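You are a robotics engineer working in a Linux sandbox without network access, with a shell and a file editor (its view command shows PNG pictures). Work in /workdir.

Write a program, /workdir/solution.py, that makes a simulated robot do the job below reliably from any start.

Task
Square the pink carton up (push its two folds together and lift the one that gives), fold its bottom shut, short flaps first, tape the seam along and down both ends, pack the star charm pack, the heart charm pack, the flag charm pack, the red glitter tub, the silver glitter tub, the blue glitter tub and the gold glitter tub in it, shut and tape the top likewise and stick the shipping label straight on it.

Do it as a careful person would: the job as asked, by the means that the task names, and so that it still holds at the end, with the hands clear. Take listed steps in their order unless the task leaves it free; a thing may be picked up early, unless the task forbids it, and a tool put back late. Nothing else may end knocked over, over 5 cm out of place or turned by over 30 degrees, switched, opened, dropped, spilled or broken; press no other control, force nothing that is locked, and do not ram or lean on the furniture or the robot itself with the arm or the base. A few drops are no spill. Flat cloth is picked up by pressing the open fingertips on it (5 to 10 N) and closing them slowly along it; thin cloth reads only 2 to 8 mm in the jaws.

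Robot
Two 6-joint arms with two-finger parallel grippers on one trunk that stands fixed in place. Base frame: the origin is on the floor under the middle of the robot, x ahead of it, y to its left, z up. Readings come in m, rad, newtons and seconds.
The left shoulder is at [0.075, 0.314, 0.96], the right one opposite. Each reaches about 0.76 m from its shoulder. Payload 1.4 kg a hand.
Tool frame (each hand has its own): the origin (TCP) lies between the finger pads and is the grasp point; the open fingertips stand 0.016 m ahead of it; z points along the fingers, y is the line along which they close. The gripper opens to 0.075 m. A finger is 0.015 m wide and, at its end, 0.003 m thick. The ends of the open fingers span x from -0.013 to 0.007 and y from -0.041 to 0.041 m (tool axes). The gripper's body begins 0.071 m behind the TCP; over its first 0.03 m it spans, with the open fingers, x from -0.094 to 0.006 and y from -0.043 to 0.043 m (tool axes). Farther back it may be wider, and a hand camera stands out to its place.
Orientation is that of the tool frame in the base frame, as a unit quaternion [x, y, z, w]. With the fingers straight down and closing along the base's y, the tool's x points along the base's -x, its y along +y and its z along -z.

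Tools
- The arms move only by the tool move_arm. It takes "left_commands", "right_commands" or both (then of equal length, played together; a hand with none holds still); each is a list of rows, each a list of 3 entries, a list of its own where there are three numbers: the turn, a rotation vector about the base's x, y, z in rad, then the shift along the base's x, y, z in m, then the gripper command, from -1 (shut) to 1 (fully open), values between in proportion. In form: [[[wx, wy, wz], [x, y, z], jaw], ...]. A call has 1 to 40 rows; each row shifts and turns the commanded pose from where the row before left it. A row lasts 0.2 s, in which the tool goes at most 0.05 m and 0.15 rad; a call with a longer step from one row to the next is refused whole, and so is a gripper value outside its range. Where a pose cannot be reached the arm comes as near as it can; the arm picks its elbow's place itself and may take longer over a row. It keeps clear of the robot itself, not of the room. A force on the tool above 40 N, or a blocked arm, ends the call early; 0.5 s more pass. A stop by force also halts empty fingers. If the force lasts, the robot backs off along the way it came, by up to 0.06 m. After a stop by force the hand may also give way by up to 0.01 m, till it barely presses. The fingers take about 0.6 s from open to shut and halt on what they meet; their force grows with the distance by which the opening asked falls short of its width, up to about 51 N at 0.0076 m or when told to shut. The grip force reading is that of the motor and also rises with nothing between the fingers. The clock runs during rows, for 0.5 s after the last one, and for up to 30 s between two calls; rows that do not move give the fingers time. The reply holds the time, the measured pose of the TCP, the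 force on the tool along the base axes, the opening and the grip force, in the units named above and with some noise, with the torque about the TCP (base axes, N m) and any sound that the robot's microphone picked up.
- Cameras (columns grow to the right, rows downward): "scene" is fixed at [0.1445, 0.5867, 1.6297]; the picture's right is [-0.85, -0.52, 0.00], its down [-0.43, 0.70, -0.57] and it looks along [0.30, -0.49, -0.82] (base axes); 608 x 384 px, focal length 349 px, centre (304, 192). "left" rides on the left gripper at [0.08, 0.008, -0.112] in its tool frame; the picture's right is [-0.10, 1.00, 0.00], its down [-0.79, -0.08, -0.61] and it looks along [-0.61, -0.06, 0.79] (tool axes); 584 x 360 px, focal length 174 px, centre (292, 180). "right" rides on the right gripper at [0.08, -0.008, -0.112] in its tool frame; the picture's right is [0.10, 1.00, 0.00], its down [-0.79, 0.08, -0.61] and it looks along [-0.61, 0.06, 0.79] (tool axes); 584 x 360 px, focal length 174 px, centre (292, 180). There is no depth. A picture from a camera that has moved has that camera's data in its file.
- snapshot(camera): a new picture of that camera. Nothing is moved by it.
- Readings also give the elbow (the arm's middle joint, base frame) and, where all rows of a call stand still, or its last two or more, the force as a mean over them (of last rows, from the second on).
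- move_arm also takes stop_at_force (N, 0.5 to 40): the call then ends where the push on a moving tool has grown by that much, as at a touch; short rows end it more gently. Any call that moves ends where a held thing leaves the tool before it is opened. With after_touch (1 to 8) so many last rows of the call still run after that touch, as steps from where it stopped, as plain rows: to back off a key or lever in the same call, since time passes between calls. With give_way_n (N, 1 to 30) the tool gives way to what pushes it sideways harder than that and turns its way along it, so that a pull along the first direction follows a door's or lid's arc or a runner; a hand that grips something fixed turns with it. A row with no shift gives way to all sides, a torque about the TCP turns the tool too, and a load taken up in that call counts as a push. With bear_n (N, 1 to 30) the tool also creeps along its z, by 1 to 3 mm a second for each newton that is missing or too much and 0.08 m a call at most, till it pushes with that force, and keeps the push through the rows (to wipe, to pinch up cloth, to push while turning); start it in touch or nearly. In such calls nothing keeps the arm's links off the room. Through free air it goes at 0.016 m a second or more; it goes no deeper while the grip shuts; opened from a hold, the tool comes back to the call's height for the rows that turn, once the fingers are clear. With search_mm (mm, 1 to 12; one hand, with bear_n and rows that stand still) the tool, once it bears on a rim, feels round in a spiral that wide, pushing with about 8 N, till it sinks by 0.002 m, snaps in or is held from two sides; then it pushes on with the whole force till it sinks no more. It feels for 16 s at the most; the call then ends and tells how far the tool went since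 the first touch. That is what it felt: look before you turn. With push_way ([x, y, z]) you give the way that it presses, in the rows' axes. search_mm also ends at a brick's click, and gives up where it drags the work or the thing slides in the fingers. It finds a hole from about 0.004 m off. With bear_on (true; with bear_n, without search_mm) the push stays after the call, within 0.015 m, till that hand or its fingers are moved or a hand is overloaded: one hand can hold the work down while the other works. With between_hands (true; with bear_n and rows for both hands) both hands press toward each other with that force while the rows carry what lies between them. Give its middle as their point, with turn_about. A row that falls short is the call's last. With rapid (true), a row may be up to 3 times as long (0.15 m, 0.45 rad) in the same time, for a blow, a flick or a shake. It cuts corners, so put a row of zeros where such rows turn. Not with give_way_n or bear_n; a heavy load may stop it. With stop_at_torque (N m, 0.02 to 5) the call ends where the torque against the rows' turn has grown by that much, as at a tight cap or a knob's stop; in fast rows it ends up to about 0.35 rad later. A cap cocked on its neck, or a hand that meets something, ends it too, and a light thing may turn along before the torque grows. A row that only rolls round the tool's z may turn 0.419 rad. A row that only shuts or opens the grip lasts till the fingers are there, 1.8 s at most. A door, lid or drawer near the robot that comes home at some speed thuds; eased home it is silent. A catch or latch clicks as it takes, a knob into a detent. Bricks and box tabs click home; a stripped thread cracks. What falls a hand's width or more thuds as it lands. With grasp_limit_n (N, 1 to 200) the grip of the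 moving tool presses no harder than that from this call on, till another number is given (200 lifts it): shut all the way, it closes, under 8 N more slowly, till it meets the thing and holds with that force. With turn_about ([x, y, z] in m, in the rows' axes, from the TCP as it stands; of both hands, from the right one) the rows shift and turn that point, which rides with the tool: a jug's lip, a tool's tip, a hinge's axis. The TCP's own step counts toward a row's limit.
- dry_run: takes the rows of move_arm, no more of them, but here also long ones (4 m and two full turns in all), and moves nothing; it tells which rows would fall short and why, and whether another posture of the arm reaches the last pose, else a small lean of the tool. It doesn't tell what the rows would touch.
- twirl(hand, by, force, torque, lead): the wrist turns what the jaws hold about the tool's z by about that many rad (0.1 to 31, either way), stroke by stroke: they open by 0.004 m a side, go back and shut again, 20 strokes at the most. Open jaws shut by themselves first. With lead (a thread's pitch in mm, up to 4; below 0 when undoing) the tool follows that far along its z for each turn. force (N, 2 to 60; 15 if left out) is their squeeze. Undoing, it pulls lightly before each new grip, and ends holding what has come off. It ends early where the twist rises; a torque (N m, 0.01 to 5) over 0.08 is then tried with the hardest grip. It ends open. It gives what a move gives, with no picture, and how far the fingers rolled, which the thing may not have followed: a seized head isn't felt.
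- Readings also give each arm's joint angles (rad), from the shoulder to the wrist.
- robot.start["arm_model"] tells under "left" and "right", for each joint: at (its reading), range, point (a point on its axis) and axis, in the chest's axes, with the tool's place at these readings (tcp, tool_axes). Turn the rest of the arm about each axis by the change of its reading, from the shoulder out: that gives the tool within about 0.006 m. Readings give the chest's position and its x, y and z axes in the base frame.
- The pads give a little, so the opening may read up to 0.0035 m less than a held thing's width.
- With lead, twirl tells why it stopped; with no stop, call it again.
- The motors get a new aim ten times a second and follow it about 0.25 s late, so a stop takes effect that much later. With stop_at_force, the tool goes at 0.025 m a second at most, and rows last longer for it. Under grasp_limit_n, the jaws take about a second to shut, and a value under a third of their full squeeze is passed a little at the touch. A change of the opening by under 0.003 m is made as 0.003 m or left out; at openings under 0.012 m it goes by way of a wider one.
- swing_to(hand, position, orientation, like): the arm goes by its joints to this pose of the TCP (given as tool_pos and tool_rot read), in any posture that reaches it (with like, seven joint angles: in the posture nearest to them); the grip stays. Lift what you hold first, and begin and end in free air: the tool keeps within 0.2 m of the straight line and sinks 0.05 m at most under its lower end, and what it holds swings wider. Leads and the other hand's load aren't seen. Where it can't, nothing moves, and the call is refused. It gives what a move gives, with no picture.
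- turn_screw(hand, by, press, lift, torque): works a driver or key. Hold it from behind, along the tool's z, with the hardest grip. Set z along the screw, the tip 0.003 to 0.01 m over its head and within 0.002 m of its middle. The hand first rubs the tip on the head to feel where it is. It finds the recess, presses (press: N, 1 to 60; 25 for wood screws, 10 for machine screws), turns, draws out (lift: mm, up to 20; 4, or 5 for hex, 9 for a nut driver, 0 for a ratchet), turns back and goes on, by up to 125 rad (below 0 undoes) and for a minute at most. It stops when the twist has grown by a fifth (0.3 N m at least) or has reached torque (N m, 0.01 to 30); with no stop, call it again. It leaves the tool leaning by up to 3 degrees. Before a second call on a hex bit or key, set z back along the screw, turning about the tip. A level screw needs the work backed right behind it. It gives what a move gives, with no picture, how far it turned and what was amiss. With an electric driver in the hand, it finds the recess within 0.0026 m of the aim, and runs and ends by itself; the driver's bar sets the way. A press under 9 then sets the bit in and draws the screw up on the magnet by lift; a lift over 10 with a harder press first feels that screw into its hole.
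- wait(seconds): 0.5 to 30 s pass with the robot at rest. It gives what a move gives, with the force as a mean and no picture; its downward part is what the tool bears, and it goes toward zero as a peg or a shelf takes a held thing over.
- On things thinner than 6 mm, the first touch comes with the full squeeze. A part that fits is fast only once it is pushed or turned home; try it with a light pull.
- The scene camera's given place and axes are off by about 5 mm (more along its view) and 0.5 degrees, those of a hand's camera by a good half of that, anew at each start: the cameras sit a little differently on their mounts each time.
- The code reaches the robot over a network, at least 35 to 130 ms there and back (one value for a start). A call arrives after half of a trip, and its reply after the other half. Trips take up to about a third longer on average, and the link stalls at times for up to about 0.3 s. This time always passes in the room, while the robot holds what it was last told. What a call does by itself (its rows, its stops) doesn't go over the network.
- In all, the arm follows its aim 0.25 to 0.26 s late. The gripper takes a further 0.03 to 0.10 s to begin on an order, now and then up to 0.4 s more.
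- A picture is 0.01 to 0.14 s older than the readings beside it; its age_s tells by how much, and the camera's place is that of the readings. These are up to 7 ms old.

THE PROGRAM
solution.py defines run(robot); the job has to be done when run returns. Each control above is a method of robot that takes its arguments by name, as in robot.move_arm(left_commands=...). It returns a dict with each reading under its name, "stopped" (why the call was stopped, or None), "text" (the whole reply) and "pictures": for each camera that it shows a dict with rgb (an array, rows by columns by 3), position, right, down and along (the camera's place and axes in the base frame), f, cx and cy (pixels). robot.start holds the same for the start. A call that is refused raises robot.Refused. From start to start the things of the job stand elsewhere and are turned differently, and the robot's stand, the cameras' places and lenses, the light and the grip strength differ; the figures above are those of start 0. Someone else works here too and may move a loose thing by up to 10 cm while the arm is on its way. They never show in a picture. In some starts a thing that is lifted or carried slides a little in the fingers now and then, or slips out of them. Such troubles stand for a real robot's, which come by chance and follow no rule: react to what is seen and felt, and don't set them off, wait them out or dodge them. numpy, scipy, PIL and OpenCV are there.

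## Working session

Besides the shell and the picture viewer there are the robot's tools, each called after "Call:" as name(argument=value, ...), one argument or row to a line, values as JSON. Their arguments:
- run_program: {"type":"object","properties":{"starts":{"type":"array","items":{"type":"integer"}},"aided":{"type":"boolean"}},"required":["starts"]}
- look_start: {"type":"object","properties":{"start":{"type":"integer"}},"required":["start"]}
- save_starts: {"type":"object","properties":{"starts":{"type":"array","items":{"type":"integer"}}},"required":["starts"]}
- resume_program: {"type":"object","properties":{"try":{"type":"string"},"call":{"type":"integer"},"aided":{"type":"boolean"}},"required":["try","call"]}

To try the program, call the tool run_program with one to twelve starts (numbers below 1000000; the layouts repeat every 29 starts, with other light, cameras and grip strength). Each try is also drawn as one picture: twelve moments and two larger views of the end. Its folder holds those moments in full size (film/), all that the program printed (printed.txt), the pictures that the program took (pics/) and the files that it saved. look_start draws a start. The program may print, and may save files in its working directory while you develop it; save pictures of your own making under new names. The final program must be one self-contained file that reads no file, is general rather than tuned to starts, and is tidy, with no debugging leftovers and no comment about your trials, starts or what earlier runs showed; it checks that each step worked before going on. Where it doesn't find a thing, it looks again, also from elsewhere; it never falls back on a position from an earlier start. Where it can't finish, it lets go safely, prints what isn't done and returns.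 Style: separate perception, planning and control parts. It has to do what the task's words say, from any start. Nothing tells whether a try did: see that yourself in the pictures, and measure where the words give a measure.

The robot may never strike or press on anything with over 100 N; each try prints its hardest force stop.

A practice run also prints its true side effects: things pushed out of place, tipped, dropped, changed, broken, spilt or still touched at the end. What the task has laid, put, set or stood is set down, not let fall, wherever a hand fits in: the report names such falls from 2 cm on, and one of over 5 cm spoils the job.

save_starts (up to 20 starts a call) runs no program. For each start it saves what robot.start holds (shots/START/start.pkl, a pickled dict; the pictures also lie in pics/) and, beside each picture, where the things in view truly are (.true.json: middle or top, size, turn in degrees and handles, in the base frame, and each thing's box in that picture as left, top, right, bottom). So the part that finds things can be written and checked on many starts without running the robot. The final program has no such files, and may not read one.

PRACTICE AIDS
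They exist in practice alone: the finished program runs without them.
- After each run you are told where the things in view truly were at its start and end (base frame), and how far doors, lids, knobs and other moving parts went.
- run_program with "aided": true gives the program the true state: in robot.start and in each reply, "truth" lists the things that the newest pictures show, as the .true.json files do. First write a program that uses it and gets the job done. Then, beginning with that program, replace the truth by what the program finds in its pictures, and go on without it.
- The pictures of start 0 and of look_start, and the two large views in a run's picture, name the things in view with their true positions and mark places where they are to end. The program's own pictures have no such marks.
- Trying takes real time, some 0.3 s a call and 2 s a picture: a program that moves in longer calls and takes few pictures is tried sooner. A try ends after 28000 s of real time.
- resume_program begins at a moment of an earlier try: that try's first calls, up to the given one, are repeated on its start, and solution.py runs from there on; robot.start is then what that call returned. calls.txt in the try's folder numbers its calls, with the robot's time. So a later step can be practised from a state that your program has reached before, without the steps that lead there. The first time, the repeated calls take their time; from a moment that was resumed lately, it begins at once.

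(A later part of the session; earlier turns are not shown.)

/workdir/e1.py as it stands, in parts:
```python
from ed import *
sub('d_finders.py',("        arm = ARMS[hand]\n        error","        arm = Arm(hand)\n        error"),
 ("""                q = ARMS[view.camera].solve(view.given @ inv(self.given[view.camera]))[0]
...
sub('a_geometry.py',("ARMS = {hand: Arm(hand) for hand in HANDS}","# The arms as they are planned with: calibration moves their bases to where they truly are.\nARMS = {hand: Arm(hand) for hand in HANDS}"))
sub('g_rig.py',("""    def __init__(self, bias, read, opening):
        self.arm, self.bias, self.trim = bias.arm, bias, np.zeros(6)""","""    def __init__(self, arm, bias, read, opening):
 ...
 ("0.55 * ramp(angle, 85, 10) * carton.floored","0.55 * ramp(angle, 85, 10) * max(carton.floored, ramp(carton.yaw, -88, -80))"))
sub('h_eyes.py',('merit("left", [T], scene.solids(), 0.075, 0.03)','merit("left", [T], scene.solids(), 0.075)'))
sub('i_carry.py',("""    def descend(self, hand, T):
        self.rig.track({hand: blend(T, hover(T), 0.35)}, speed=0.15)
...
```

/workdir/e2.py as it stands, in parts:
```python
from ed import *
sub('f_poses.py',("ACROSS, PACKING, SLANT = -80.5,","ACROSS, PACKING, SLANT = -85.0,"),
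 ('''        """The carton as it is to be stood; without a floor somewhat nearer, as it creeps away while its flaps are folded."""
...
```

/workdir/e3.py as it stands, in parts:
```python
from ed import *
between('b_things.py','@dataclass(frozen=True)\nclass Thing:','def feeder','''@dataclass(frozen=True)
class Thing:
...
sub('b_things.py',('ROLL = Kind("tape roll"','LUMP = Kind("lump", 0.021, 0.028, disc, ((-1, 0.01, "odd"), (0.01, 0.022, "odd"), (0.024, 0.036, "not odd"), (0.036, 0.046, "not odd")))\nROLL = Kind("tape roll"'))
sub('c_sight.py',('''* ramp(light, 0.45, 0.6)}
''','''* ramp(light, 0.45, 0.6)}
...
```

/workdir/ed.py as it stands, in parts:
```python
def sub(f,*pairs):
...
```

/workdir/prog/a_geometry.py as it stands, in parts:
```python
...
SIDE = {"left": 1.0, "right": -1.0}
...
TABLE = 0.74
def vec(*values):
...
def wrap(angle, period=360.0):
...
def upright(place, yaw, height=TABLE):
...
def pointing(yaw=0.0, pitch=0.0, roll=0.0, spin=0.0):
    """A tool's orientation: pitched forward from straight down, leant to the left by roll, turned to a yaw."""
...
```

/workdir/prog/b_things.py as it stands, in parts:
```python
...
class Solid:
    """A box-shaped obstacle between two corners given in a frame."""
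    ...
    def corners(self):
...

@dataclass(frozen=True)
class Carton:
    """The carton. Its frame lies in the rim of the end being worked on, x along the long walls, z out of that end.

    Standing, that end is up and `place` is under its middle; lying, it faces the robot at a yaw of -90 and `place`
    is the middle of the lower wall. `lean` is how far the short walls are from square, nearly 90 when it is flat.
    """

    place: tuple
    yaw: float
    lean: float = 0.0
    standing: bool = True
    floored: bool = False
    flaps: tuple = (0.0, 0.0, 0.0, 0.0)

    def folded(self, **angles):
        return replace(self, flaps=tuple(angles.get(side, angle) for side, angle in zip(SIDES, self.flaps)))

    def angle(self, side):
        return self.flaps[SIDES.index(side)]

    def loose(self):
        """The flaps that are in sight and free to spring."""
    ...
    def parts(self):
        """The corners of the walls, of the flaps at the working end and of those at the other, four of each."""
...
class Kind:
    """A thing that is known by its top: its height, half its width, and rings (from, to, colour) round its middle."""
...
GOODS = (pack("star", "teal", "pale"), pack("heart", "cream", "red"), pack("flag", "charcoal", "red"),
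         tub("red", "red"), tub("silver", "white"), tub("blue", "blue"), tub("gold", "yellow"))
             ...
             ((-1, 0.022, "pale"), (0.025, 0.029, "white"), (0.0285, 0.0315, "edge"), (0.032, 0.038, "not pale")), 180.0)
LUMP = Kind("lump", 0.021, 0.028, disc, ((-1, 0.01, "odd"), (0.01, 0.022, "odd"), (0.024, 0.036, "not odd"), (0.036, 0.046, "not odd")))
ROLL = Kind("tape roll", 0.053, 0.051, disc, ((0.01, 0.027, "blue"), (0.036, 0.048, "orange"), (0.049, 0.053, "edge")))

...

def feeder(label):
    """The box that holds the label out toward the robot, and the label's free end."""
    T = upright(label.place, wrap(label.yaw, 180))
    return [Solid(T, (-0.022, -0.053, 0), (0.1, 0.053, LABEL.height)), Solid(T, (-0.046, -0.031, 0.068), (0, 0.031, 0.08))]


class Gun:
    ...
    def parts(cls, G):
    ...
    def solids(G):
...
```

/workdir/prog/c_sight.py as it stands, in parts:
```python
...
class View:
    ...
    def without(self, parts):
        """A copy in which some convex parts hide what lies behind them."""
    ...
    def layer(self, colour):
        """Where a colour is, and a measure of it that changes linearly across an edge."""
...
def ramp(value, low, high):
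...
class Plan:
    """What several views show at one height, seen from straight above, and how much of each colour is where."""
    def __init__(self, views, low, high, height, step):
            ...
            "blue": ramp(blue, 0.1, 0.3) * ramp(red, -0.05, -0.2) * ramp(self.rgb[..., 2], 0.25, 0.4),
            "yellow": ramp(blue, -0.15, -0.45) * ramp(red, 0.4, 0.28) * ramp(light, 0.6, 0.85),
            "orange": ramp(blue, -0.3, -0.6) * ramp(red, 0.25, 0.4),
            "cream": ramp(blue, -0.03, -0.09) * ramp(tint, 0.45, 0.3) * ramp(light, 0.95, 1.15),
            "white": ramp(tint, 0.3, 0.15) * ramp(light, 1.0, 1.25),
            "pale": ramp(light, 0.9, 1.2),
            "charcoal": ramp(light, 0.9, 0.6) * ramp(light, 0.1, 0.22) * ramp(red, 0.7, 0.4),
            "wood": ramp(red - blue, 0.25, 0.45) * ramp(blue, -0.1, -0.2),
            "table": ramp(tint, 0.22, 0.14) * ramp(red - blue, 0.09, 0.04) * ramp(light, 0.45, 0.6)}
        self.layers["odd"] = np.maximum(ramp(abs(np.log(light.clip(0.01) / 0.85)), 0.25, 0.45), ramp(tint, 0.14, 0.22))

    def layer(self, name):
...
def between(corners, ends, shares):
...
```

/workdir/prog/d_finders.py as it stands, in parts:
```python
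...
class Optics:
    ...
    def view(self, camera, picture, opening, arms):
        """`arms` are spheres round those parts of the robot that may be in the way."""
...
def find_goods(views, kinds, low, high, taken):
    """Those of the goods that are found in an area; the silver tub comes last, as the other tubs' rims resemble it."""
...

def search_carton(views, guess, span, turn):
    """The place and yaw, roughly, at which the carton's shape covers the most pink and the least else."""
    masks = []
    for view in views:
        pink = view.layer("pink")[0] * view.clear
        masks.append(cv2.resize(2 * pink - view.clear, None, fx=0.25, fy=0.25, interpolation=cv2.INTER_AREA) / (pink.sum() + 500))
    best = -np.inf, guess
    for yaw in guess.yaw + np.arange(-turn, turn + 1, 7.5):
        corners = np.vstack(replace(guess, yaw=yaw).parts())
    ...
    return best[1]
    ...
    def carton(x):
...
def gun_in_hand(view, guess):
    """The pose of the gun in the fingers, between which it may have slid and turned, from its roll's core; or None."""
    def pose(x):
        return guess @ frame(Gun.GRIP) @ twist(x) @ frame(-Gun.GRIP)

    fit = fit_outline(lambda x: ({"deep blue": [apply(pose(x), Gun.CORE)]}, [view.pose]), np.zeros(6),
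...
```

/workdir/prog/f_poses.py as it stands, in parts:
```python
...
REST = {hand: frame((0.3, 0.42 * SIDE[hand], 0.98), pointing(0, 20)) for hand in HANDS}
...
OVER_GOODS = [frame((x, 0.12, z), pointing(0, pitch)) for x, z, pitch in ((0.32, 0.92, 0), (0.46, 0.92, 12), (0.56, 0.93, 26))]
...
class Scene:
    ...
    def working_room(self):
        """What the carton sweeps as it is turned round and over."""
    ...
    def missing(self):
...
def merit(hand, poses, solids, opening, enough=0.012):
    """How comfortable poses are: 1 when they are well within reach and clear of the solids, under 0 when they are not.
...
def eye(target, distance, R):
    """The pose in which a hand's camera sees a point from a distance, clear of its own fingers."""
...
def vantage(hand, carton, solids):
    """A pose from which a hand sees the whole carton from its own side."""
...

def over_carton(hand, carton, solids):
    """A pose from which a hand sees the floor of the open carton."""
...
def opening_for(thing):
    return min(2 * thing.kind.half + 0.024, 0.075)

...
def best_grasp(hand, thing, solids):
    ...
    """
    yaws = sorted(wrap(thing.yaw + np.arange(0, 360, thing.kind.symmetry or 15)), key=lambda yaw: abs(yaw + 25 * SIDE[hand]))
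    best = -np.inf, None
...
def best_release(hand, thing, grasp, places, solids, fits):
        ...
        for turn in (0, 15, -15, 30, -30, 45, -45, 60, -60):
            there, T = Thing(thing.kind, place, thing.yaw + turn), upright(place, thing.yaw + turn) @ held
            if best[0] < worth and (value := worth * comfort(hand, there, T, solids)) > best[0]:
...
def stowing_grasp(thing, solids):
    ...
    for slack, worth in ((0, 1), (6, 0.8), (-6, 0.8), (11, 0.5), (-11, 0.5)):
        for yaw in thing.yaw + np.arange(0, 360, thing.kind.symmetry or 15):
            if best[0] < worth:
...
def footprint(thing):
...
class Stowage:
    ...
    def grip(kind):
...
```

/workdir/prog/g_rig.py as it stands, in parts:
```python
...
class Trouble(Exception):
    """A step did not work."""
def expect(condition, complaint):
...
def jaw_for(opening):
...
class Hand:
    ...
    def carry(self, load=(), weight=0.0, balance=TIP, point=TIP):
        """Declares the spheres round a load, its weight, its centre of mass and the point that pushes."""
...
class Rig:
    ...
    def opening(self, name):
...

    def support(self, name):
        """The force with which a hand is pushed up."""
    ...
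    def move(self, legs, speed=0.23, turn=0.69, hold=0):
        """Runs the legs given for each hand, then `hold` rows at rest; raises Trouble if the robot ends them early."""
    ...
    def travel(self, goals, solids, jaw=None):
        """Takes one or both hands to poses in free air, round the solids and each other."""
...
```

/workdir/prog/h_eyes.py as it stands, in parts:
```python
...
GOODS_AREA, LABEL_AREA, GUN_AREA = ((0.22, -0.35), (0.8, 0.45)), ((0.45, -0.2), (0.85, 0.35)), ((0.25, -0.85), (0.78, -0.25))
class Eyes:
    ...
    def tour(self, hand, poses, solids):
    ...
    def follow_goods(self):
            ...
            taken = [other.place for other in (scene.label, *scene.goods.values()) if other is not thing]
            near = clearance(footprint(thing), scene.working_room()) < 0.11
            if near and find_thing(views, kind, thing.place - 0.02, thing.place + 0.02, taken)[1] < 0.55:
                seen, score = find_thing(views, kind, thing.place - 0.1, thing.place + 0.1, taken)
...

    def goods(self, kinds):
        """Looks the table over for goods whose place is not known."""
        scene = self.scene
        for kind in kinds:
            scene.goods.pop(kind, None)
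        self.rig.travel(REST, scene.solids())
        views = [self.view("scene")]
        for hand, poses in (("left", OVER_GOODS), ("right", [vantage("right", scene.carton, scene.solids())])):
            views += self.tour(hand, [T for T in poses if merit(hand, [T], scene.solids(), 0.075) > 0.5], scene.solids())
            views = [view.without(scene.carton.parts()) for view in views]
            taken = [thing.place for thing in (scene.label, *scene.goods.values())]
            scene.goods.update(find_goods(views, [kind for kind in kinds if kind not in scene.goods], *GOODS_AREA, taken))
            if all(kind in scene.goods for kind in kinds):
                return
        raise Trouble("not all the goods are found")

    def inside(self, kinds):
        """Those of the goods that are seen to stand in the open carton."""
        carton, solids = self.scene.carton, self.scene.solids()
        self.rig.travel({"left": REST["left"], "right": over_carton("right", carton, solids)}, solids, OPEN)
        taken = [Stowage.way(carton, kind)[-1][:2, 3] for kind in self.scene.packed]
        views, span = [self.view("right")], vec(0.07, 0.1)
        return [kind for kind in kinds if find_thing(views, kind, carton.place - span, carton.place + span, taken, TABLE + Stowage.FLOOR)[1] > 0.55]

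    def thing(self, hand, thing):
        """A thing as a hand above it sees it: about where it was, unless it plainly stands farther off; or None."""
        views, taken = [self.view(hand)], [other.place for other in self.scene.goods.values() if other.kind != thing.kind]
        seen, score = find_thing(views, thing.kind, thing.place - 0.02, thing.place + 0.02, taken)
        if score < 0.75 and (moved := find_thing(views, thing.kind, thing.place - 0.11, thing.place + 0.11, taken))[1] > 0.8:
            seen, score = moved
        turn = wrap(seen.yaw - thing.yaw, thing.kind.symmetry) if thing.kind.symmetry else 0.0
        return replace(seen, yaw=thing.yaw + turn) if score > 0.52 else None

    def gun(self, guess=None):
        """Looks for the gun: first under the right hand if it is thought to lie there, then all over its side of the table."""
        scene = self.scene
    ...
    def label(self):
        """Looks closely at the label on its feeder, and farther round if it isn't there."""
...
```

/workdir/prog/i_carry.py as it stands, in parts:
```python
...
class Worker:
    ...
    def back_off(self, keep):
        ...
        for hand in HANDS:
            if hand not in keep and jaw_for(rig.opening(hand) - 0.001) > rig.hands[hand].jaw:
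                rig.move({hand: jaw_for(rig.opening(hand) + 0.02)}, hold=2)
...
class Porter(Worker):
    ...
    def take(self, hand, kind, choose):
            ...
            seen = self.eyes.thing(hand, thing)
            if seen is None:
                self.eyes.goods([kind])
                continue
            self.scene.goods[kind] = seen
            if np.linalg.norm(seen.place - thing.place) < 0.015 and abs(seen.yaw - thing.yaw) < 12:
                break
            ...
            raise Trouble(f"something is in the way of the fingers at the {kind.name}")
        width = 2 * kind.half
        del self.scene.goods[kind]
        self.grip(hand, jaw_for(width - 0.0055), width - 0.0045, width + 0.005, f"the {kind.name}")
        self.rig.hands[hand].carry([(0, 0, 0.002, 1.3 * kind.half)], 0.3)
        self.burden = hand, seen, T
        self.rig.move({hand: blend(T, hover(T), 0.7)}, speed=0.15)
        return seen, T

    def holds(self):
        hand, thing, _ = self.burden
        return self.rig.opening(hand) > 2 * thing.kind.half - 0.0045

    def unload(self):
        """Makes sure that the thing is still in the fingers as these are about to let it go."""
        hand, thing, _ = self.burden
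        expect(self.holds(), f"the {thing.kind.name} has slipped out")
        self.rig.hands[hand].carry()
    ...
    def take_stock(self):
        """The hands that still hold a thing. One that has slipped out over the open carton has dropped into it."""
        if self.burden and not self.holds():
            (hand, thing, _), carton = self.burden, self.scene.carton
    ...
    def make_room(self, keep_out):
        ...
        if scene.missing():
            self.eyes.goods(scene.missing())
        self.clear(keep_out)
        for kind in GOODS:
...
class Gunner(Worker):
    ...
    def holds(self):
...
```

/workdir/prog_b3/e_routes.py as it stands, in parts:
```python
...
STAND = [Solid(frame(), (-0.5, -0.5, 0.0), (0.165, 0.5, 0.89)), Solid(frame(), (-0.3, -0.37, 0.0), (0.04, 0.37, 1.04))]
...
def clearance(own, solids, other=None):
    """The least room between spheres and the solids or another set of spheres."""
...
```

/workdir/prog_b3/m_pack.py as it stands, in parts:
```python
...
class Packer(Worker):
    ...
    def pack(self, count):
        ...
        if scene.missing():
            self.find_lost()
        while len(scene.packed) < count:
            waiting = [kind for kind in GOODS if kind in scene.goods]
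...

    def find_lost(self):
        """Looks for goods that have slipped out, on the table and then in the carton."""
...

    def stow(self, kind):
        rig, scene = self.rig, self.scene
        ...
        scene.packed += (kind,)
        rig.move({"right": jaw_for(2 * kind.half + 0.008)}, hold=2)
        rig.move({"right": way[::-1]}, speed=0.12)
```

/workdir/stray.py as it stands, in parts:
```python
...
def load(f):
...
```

View /workdir/v/a.png

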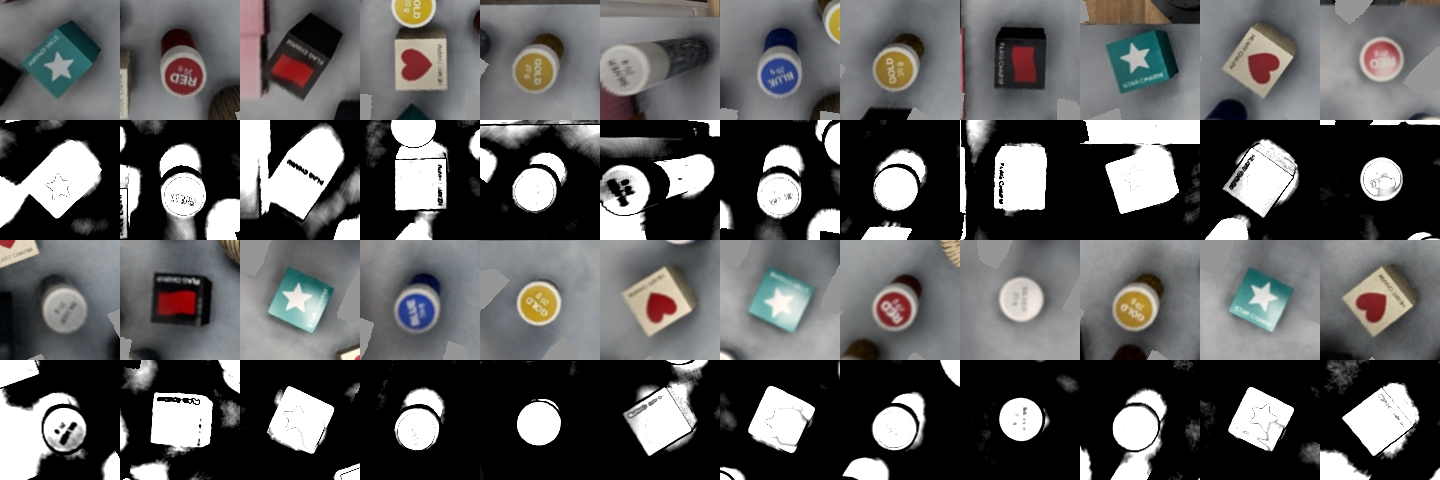

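```bash
cd /workdir; cat > e4.py <<'E'
from ed import *
sub('b_things.py',('LUMP = Kind("lump", 0.021, 0.028, disc, ((-1, 0.01, "odd"), (0.01, 0.022, "odd"), (0.024, 0.036, "not odd"), (0.036, 0.046, "not odd")))\n',''))
between('b_things.py','@dataclass(frozen=True)\nclass Thing:','def feeder','''@dataclass(frozen=True)
class Thing:
    """A thing on the table. Of one that has fallen over it is not known which of its sides the fingers will meet."""

    kind: Kind
    place: np.ndarray
    yaw: float = 0.0
    fallen: bool = False

    def widths(self):
        return (0.05, 0.04, 0.036, 0.026) if self.fallen else (2 * self.kind.half,)

    def yaws(self):
        """The ways from which it is taken by two opposite sides."""
        return wrap(self.yaw + np.arange(0, 360, 90 if self.fallen else self.kind.symmetry or 15))

    def solid(self):
        half = self.kind.half
        return Solid(upright(self.place, self.yaw), (-half, -half, 0), (half, half, 2 * half if self.fallen else self.kind.height))


''')
sub('c_sight.py',('''        self.layers["odd"] = np.maximum(ramp(abs(np.log(light.clip(0.01) / 0.85)), 0.25, 0.45), ramp(tint, 0.14, 0.22))
''',''),('''            "table": ramp(''','''            "odd": np.maximum(ramp(abs(light - 0.83), 0.3, 0.4), ramp(tint, 0.14, 0.22)),
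            "table": ramp('''))
sub('d_finders.py',('def search_carton','''def find_lumps(views, low, high, solids):
    """The places and yaws at which something of the goods' size is seen in an area besides the solids, the stoutest first."""
    plan = Plan([view.without([solid.corners() for solid in solids]) for view in views], low, high, TABLE + 0.022, 0.002)
    odd = cv2.morphologyEx(np.uint8(plan.layer("odd").T > 0.5), cv2.MORPH_CLOSE, np.ones((4, 4)))
    odd = cv2.morphologyEx(odd, cv2.MORPH_OPEN, cv2.getStructuringElement(cv2.MORPH_ELLIPSE, (11, 11)))
    boxes = map(cv2.minAreaRect, cv2.findContours(odd, cv2.RETR_EXTERNAL, cv2.CHAIN_APPROX_SIMPLE)[0])
    return [(low + plan.step * vec(*middle), yaw) for middle, size, yaw in sorted(boxes, key=lambda box: -min(box[1]))
            if plan.step * min(size) < 0.07 and plan.step * max(size) < 0.11]


def search_carton'''))
sub('f_poses.py',("    return min(2 * thing.kind.half + 0.024, 0.075)","    return min(max(thing.widths()) + 0.024, 0.075)"),
 ("sorted(wrap(thing.yaw + np.arange(0, 360, thing.kind.symmetry or 15)), key","sorted(thing.yaws(), key"),
 ("for yaw in thing.yaw + np.arange(0, 360, thing.kind.symmetry or 15):","for yaw in thing.yaws():"),
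 ("Thing(thing.kind, place, thing.yaw + turn)","replace(thing, place=place, yaw=thing.yaw + turn)"),
 ("def over_carton(",'''def overhead(place, solids):
    """The hand, and its pose, that sees a place on the table best from nearly straight above."""
    options = [(hand, pitch, eye(vec(*place, TABLE), 0.25, pointing(-SIDE[hand] * yaw, pitch)))
               for pitch in (12, 22, 32, 42) for hand in HANDS for yaw in (15, 45)]
    return max(options, key=lambda option: min(merit(option[0], [option[2]], solids, 0.075), 0.6))[::2]


def over_carton('''))
sub('f_poses.py',("(hand, pitch, eye(vec(*place","(hand, eye(vec(*place"),("merit(option[0], [option[2]], solids, 0.075), 0.6))[::2]","merit(option[0], option[1:], solids, 0.075), 0.6))"))
between('h_eyes.py','    def goods(self, kinds):','    def inside(','''    def goods(self, kinds):
        """Looks for goods whose place is not known: on the table, in the open carton, and lastly for any that have fallen over."""
        def lost():
            return [kind for kind in kinds if kind in scene.missing()]

        scene = self.scene
        for kind in kinds:
            scene.goods.pop(kind, None)
        self.rig.travel(REST, scene.solids())
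        views = [self.view("scene")]
        tall = scene.carton.parts() + [solid.corners() for solid in scene.clutter if solid.corners()[:, 2].max() > TABLE + 0.15]
        for hand, poses in (("left", OVER_GOODS), ("right", [vantage("right", scene.carton, scene.solids())])):
            views += self.tour(hand, [T for T in poses if merit(hand, [T], scene.solids(), 0.075) > 0.5], scene.solids())
            taken = [thing.place for thing in (scene.label, *scene.goods.values())]
            scene.goods.update(find_goods([view.without(tall) for view in views], lost(), *GOODS_AREA, taken))
            if not lost():
                return
        if scene.carton.floored and scene.carton.standing:
            scene.packed += tuple(self.inside(lost()))
        for kind in lost():
            scene.goods[kind] = self.fallen(kind, views)

    def fallen(self, kind, views):
        """A thing that lies on the table in a way in which it isn't recognised, as a hand sees it from above."""
        scene = self.scene
        known = scene.solids("table")[len(STAND):]
        for place, _ in find_lumps(views, vec(scene.front + 0.005, -0.35), vec(scene.front + 0.42, scene.side - 0.005), known)[:3]:
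            hand, T = overhead(place, scene.solids())
            low = np.maximum(place - 0.07, (scene.front + 0.005, -1))
            for found in find_lumps(self.tour(hand, [T], scene.solids()), low, place + 0.07, known):
                if np.linalg.norm(found[0] - place) < 0.035:
                    return Thing(kind, *found, fallen=True)
        raise Trouble(f"the {kind.name} is not found")

''')
sub('h_eyes.py',("            near = clearance(footprint(thing), scene.working_room()) < 0.11\n","            near = clearance(footprint(thing), scene.working_room()) < 0.11 and not thing.fallen\n"),
 ('''or None."""
        views, taken = [self.view(hand)]''','''or None."""
        if thing.fallen:
            return thing
        views, taken = [self.view(hand)]'''))
sub('i_carry.py',("""        width = 2 * kind.half
        del self.scene.goods[kind]
        self.grip(hand, jaw_for(width - 0.0055), width - 0.0045, width + 0.005, f"the {kind.name}")
        self.rig.hands[hand].carry([(0, 0, 0.002, 1.3 * kind.half)], 0.3)
""","""        del self.scene.goods[kind]
        for width in seen.widths():
            self.rig.move({hand: jaw_for(width - 0.0055)}, hold=3)
            if self.rig.grips(hand):
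                break
        expect(self.rig.grips(hand) and self.rig.opening(hand) < width + 0.006, f"the {hand} hand missed the {kind.name}")
        self.rig.hands[hand].carry([(0, 0, 0.002, 1.3 * kind.half)], 0.3)
"""),
("""    def holds(self):
        hand, thing, _ = self.burden
        return self.rig.opening(hand) > 2 * thing.kind.half - 0.0045

""",""),("expect(self.holds(), f\"the {thing.kind.name} has slipped out\")","expect(self.rig.grips(hand), f\"the {thing.kind.name} has slipped out\")"),
("if self.burden and not self.holds():","if self.burden and not self.rig.grips(self.burden[0]):"),
("jaw_for(rig.opening(hand) - 0.001) > rig.hands[hand].jaw:","rig.grips(hand):"),
("""            if seen is None:
                self.eyes.goods([kind])
                continue
""","""            if seen is None:
                self.eyes.goods([kind])
                expect(kind in self.scene.goods, f"the {kind.name} is no longer on the table")
                continue
"""))
sub('g_rig.py',('''    def support(self''','''    def grips(self, name):
        """Tells whether something keeps the fingers wider than they are told to be."""
        return jaw_for(self.opening(name) - 0.001) > self.hands[name].jaw

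    def support(self'''))
between('m_pack.py','    def find_lost(self):','    def stow(','')
sub('m_pack.py',("            self.find_lost()\n","            self.eyes.goods(scene.missing())\n"),("jaw_for(2 * kind.half + 0.008)","jaw_for(rig.opening(\"right\") + 0.01)"))
E
python3 e4.py; cat > t2.py <<'E'
import sys,glob,pickle; sys.path.insert(0,'/workdir/prog')
from z_job import *
np.set_printoptions(precision=3,suppress=True,linewidth=200)
ims=[]
for s,ck,ks in ((12,14,range(106,110)),(1,12,range(110,114)),(3,2,range(28,32)),(6,12,range(99,103))):
    d=f'runs/060_start{s}'; sc=pickle.load(open(glob.glob(f'{d}/ck_{ck:02d}*')[0],'rb'))['scene']
    V=[pickle.load(open(f'{d}/v{k:03d}.pkl','rb')) for k in ks]
    rest=[k for k in GOODS if k not in sc.packed]
    sc.goods=find_goods([v.without(sc.carton.parts()+[x.corners() for x in sc.clutter if x.corners()[:,2].max()>0.9]) for v in V],rest,*GOODS_AREA,[sc.label.place])
    print(s,[v.camera for v in V],'front',sc.front,'side',sc.side)
    for kind in rest:
        known=sc.solids('table',kind)[len(STAND):]
        L=find_lumps(V,vec(sc.front+0.005,-0.35),vec(sc.front+0.42,sc.side-0.005),known)
        print('  ',kind.name,kind in sc.goods and sc.goods[kind].place,[(p.round(3).tolist(),round(y)) for p,y in L])
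    P=Plan([v.without([x.corners() for x in sc.solids('table',*GOODS)[2:]]) for v in V],vec(0.2,-0.35),vec(0.8,0.4),TABLE+0.022,0.002); ims.append(np.uint8(np.vstack([P.rgb*150,np.dstack([P.layer('odd')*255]*3)]).clip(0,255)))
cv2.imwrite('v/a.png',np.hstack(ims)[...,::-1])
E
python3 t2.py
```

```text
12 ['scene', 'left', 'left', 'left'] front 0.28600000000000014 side 0.38600000000000123
   flag charm pack False [([0.391, 0.069], 90), ([0.405, 0.113], 76)]
   red glitter tub [0.538 0.133] [([0.537, 0.135], 90), ([0.388, 0.066], 56), ([0.405, 0.113], 76)]
   silver glitter tub [0.437 0.199] [([0.441, 0.203], 90), ([0.387, 0.067], 45), ([0.405, 0.113], 76)]
   blue glitter tub [0.309 0.06 ] [([0.313, 0.062], 90), ([0.391, 0.068], 90), ([0.405, 0.113], 76)]
   gold glitter tub [0.507 0.209] [([0.509, 0.211], 38), ([0.388, 0.066], 56), ([0.405, 0.113], 76)]
1 ['scene', 'left', 'left', 'left'] front 0.3340000000000002 side 0.3420000000000012
   star charm pack [0.49 0.08] [([0.489, 0.085], 49), ([0.346, 0.33], 90)]
   heart charm pack [0.514 0.171] [([0.513, 0.174], 45), ([0.345, 0.33], 0)]
   flag charm pack [0.405 0.273] [([0.403, 0.271], 56), ([0.368, 0.324], 90)]
   red glitter tub [0.421 0.183] [([0.424, 0.185], 45), ([0.346, 0.33], 90)]
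   silver glitter tub [0.6   0.297] [([0.345, 0.33], 0)]
   blue glitter tub [0.617 0.156] [([0.618, 0.159], 90), ([0.346, 0.33], 90)]
   gold glitter tub [0.57  0.217] [([0.574, 0.215], 36), ([0.345, 0.33], 0)]
3 ['scene', 'left', 'left', 'left'] front 0.23800000000000007 side 0.4380000000000013
   star charm pack [0.384 0.155] [([0.383, 0.157], 63), ([0.607, 0.04], 90)]
   heart charm pack [0.472 0.166] [([0.472, 0.167], 21), ([0.607, 0.04], 90)]
   flag charm pack [0.456 0.022] [([0.458, 0.026], 84), ([0.607, 0.04], 90)]
   red glitter tub [0.284 0.11 ] [([0.289, 0.111], 90), ([0.607, 0.04], 90)]
   silver glitter tub [0.392 0.069] [([0.393, 0.071], 45), ([0.607, 0.04], 90)]
   blue glitter tub [0.372 0.257] [([0.374, 0.258], 55), ([0.607, 0.04], 90)]
   gold glitter tub [0.304 0.173] [([0.307, 0.176], 90), ([0.607, 0.04], 90)]
6 ['scene', 'left', 'left', 'left'] front 0.23400000000000007 side 0.38600000000000123
   star charm pack [0.343 0.044] [([0.343, 0.048], 51), ([0.279, 0.084], 0)]
   heart charm pack [0.493 0.304] [([0.498, 0.3], 78), ([0.279, 0.085], 90)]
   flag charm pack [0.355 0.203] [([0.354, 0.203], 18), ([0.279, 0.085], 90)]
   red glitter tub [0.474 0.216] [([0.477, 0.219], 45), ([0.279, 0.085], 90)]
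   silver glitter tub [0.468 0.048] [([0.279, 0.085], 90), ([0.47, 0.053], 77)]
   blue glitter tub False [([0.279, 0.085], 90)]
   gold glitter tub [0.547 0.168] [([0.551, 0.17], 45), ([0.279, 0.085], 90)]
```

View /workdir/v/a.png

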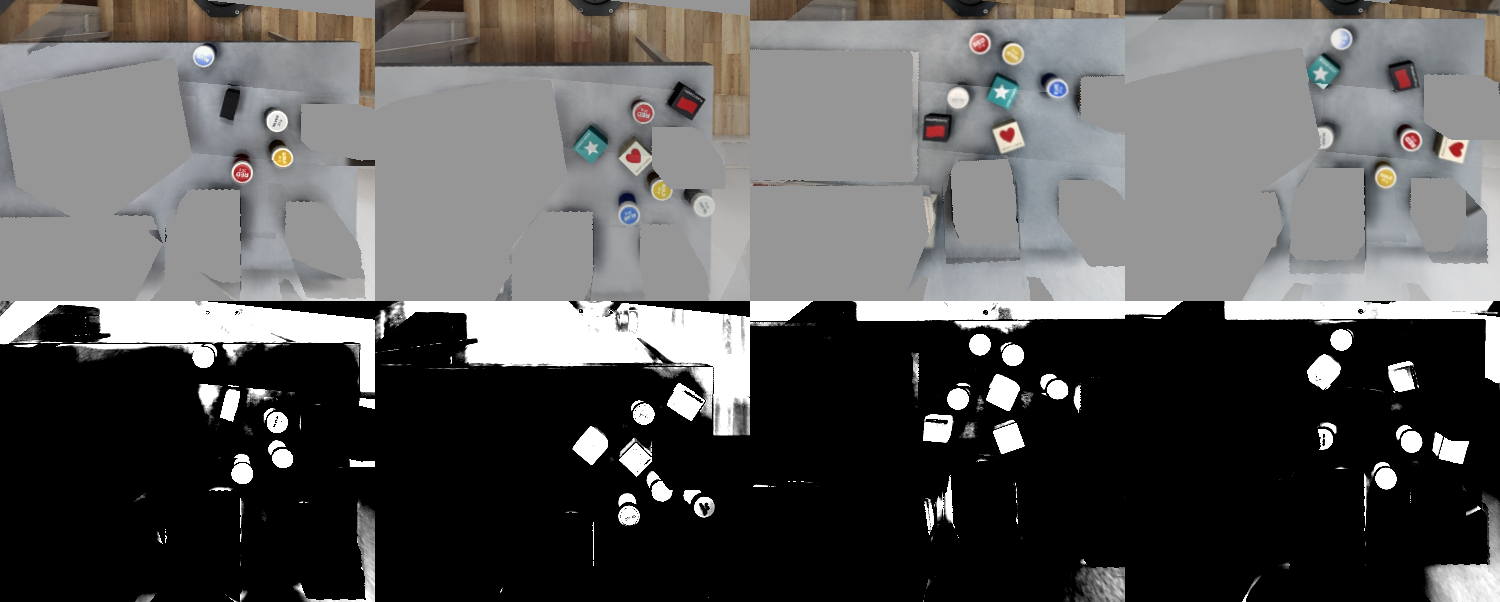

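```bash
cd /workdir; ls; wc -l prog/*; cat solution.py; cat t2.py
```

```text
__pycache__
build.py
calib.pkl
calib.py
calib2.py
calib3.py
cks.py
corr.pkl
dev.py
dry.py
dry_more.py
e1.py
e2.py
e3.py
e4.py
ed.py
edges.pkl
fa.py
fa2.py
fa3.py
fake.py
fake2.py
fk.py
gd.py
gh.py
gi.py
gt.py
gv.py
lay.py
mont.py
pics
poses.pkl
pp.sh
pr.sh
prog
prog_b1
prog_b2
prog_b3
rect.py
rs.py
rs2.py
runs
rw.py
seg.sh
sh.py
shots
show.py
solution.py
src
start0
stray.py
t1.py
t10.py
t11.py
t12.py
t13.py
t14.py
t15.py
t16.py
t17.py
t18.py
t19.py
t2.py
t20.py
t21.py
t22.py
t23.py
t24.py
t25.py
t26.py
t27.py
t28.py
t29.py
t2b.py
t3.py
t30.py
t31.py
t32.py
t33.py
t34.py
t35.py
t36.py
t37.py
t38.py
t39.py
t4.py
t40.py
t41.py
t42.py
t43.py
t44.py
t45.py
t46.py
t47.py
t48.py
t5.py
t5b.py
t6.py
t7.py
t8.py
t9.py
tl.sh
top.py
tp.py
tr.sh
tv.py
up.py
v
v2.py
vk.py
vv.py
worlds.pkl
worlds_old.pkl
      0 prog/__pycache__
    223 prog/a_geometry.py
    221 prog/b_things.py
    282 prog/c_sight.py
    235 prog/d_finders.py
     47 prog/e_routes.py
    605 prog/f_poses.py
    226 prog/g_rig.py
    188 prog/h_eyes.py
    282 prog/i_carry.py
    221 prog/j_folds.py
     76 prog/k_turn.py
    137 prog/l_tape.py
     69 prog/m_pack.py
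     72 prog/n_label.py
    115 prog/z_job.py
   2999 total
import sys; sys.path.insert(0,'/workdir')
from dev import *
def run(robot): Dev(robot,verbose=('',),peek=('tape','long flap','lay the carton','label','square'),limit=1450).run()
import sys,glob,pickle; sys.path.insert(0,'/workdir/prog')
from z_job import *
np.set_printoptions(precision=3,suppress=True,linewidth=200)
ims=[]
for s,ck,ks in ((12,14,range(106,110)),(1,12,range(110,114)),(3,2,range(28,32)),(6,12,range(99,103))):
    d=f'runs/060_start{s}'; sc=pickle.load(open(glob.glob(f'{d}/ck_{ck:02d}*')[0],'rb'))['scene']
    V=[pickle.load(open(f'{d}/v{k:03d}.pkl','rb')) for k in ks]
    rest=[k for k in GOODS if k not in sc.packed]
    sc.goods=find_goods([v.without(sc.carton.parts()+[x.corners() for x in sc.clutter if x.corners()[:,2].max()>0.9]) for v in V],rest,*GOODS_AREA,[sc.label.place])
    print(s,[v.camera for v in V],'front',sc.front,'side',sc.side)
    for kind in rest:
        known=sc.solids('table',kind)[len(STAND):]
        L=find_lumps(V,vec(sc.front+0.005,-0.35),vec(sc.front+0.42,sc.side-0.005),known)
        print('  ',kind.name,kind in sc.goods and sc.goods[kind].place,[(p.round(3).tolist(),round(y)) for p,y in L])
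    P=Plan([v.without([x.corners() for x in sc.solids('table',*GOODS)[2:]]) for v in V],vec(0.2,-0.35),vec(0.8,0.4),TABLE+0.022,0.002); ims.append(np.uint8(np.vstack([P.rgb*150,np.dstack([P.layer('odd')*255]*3)]).clip(0,255)))
cv2.imwrite('v/a.png',np.hstack(ims)[...,::-1])wc: prog/__pycache__: Is a directory
```

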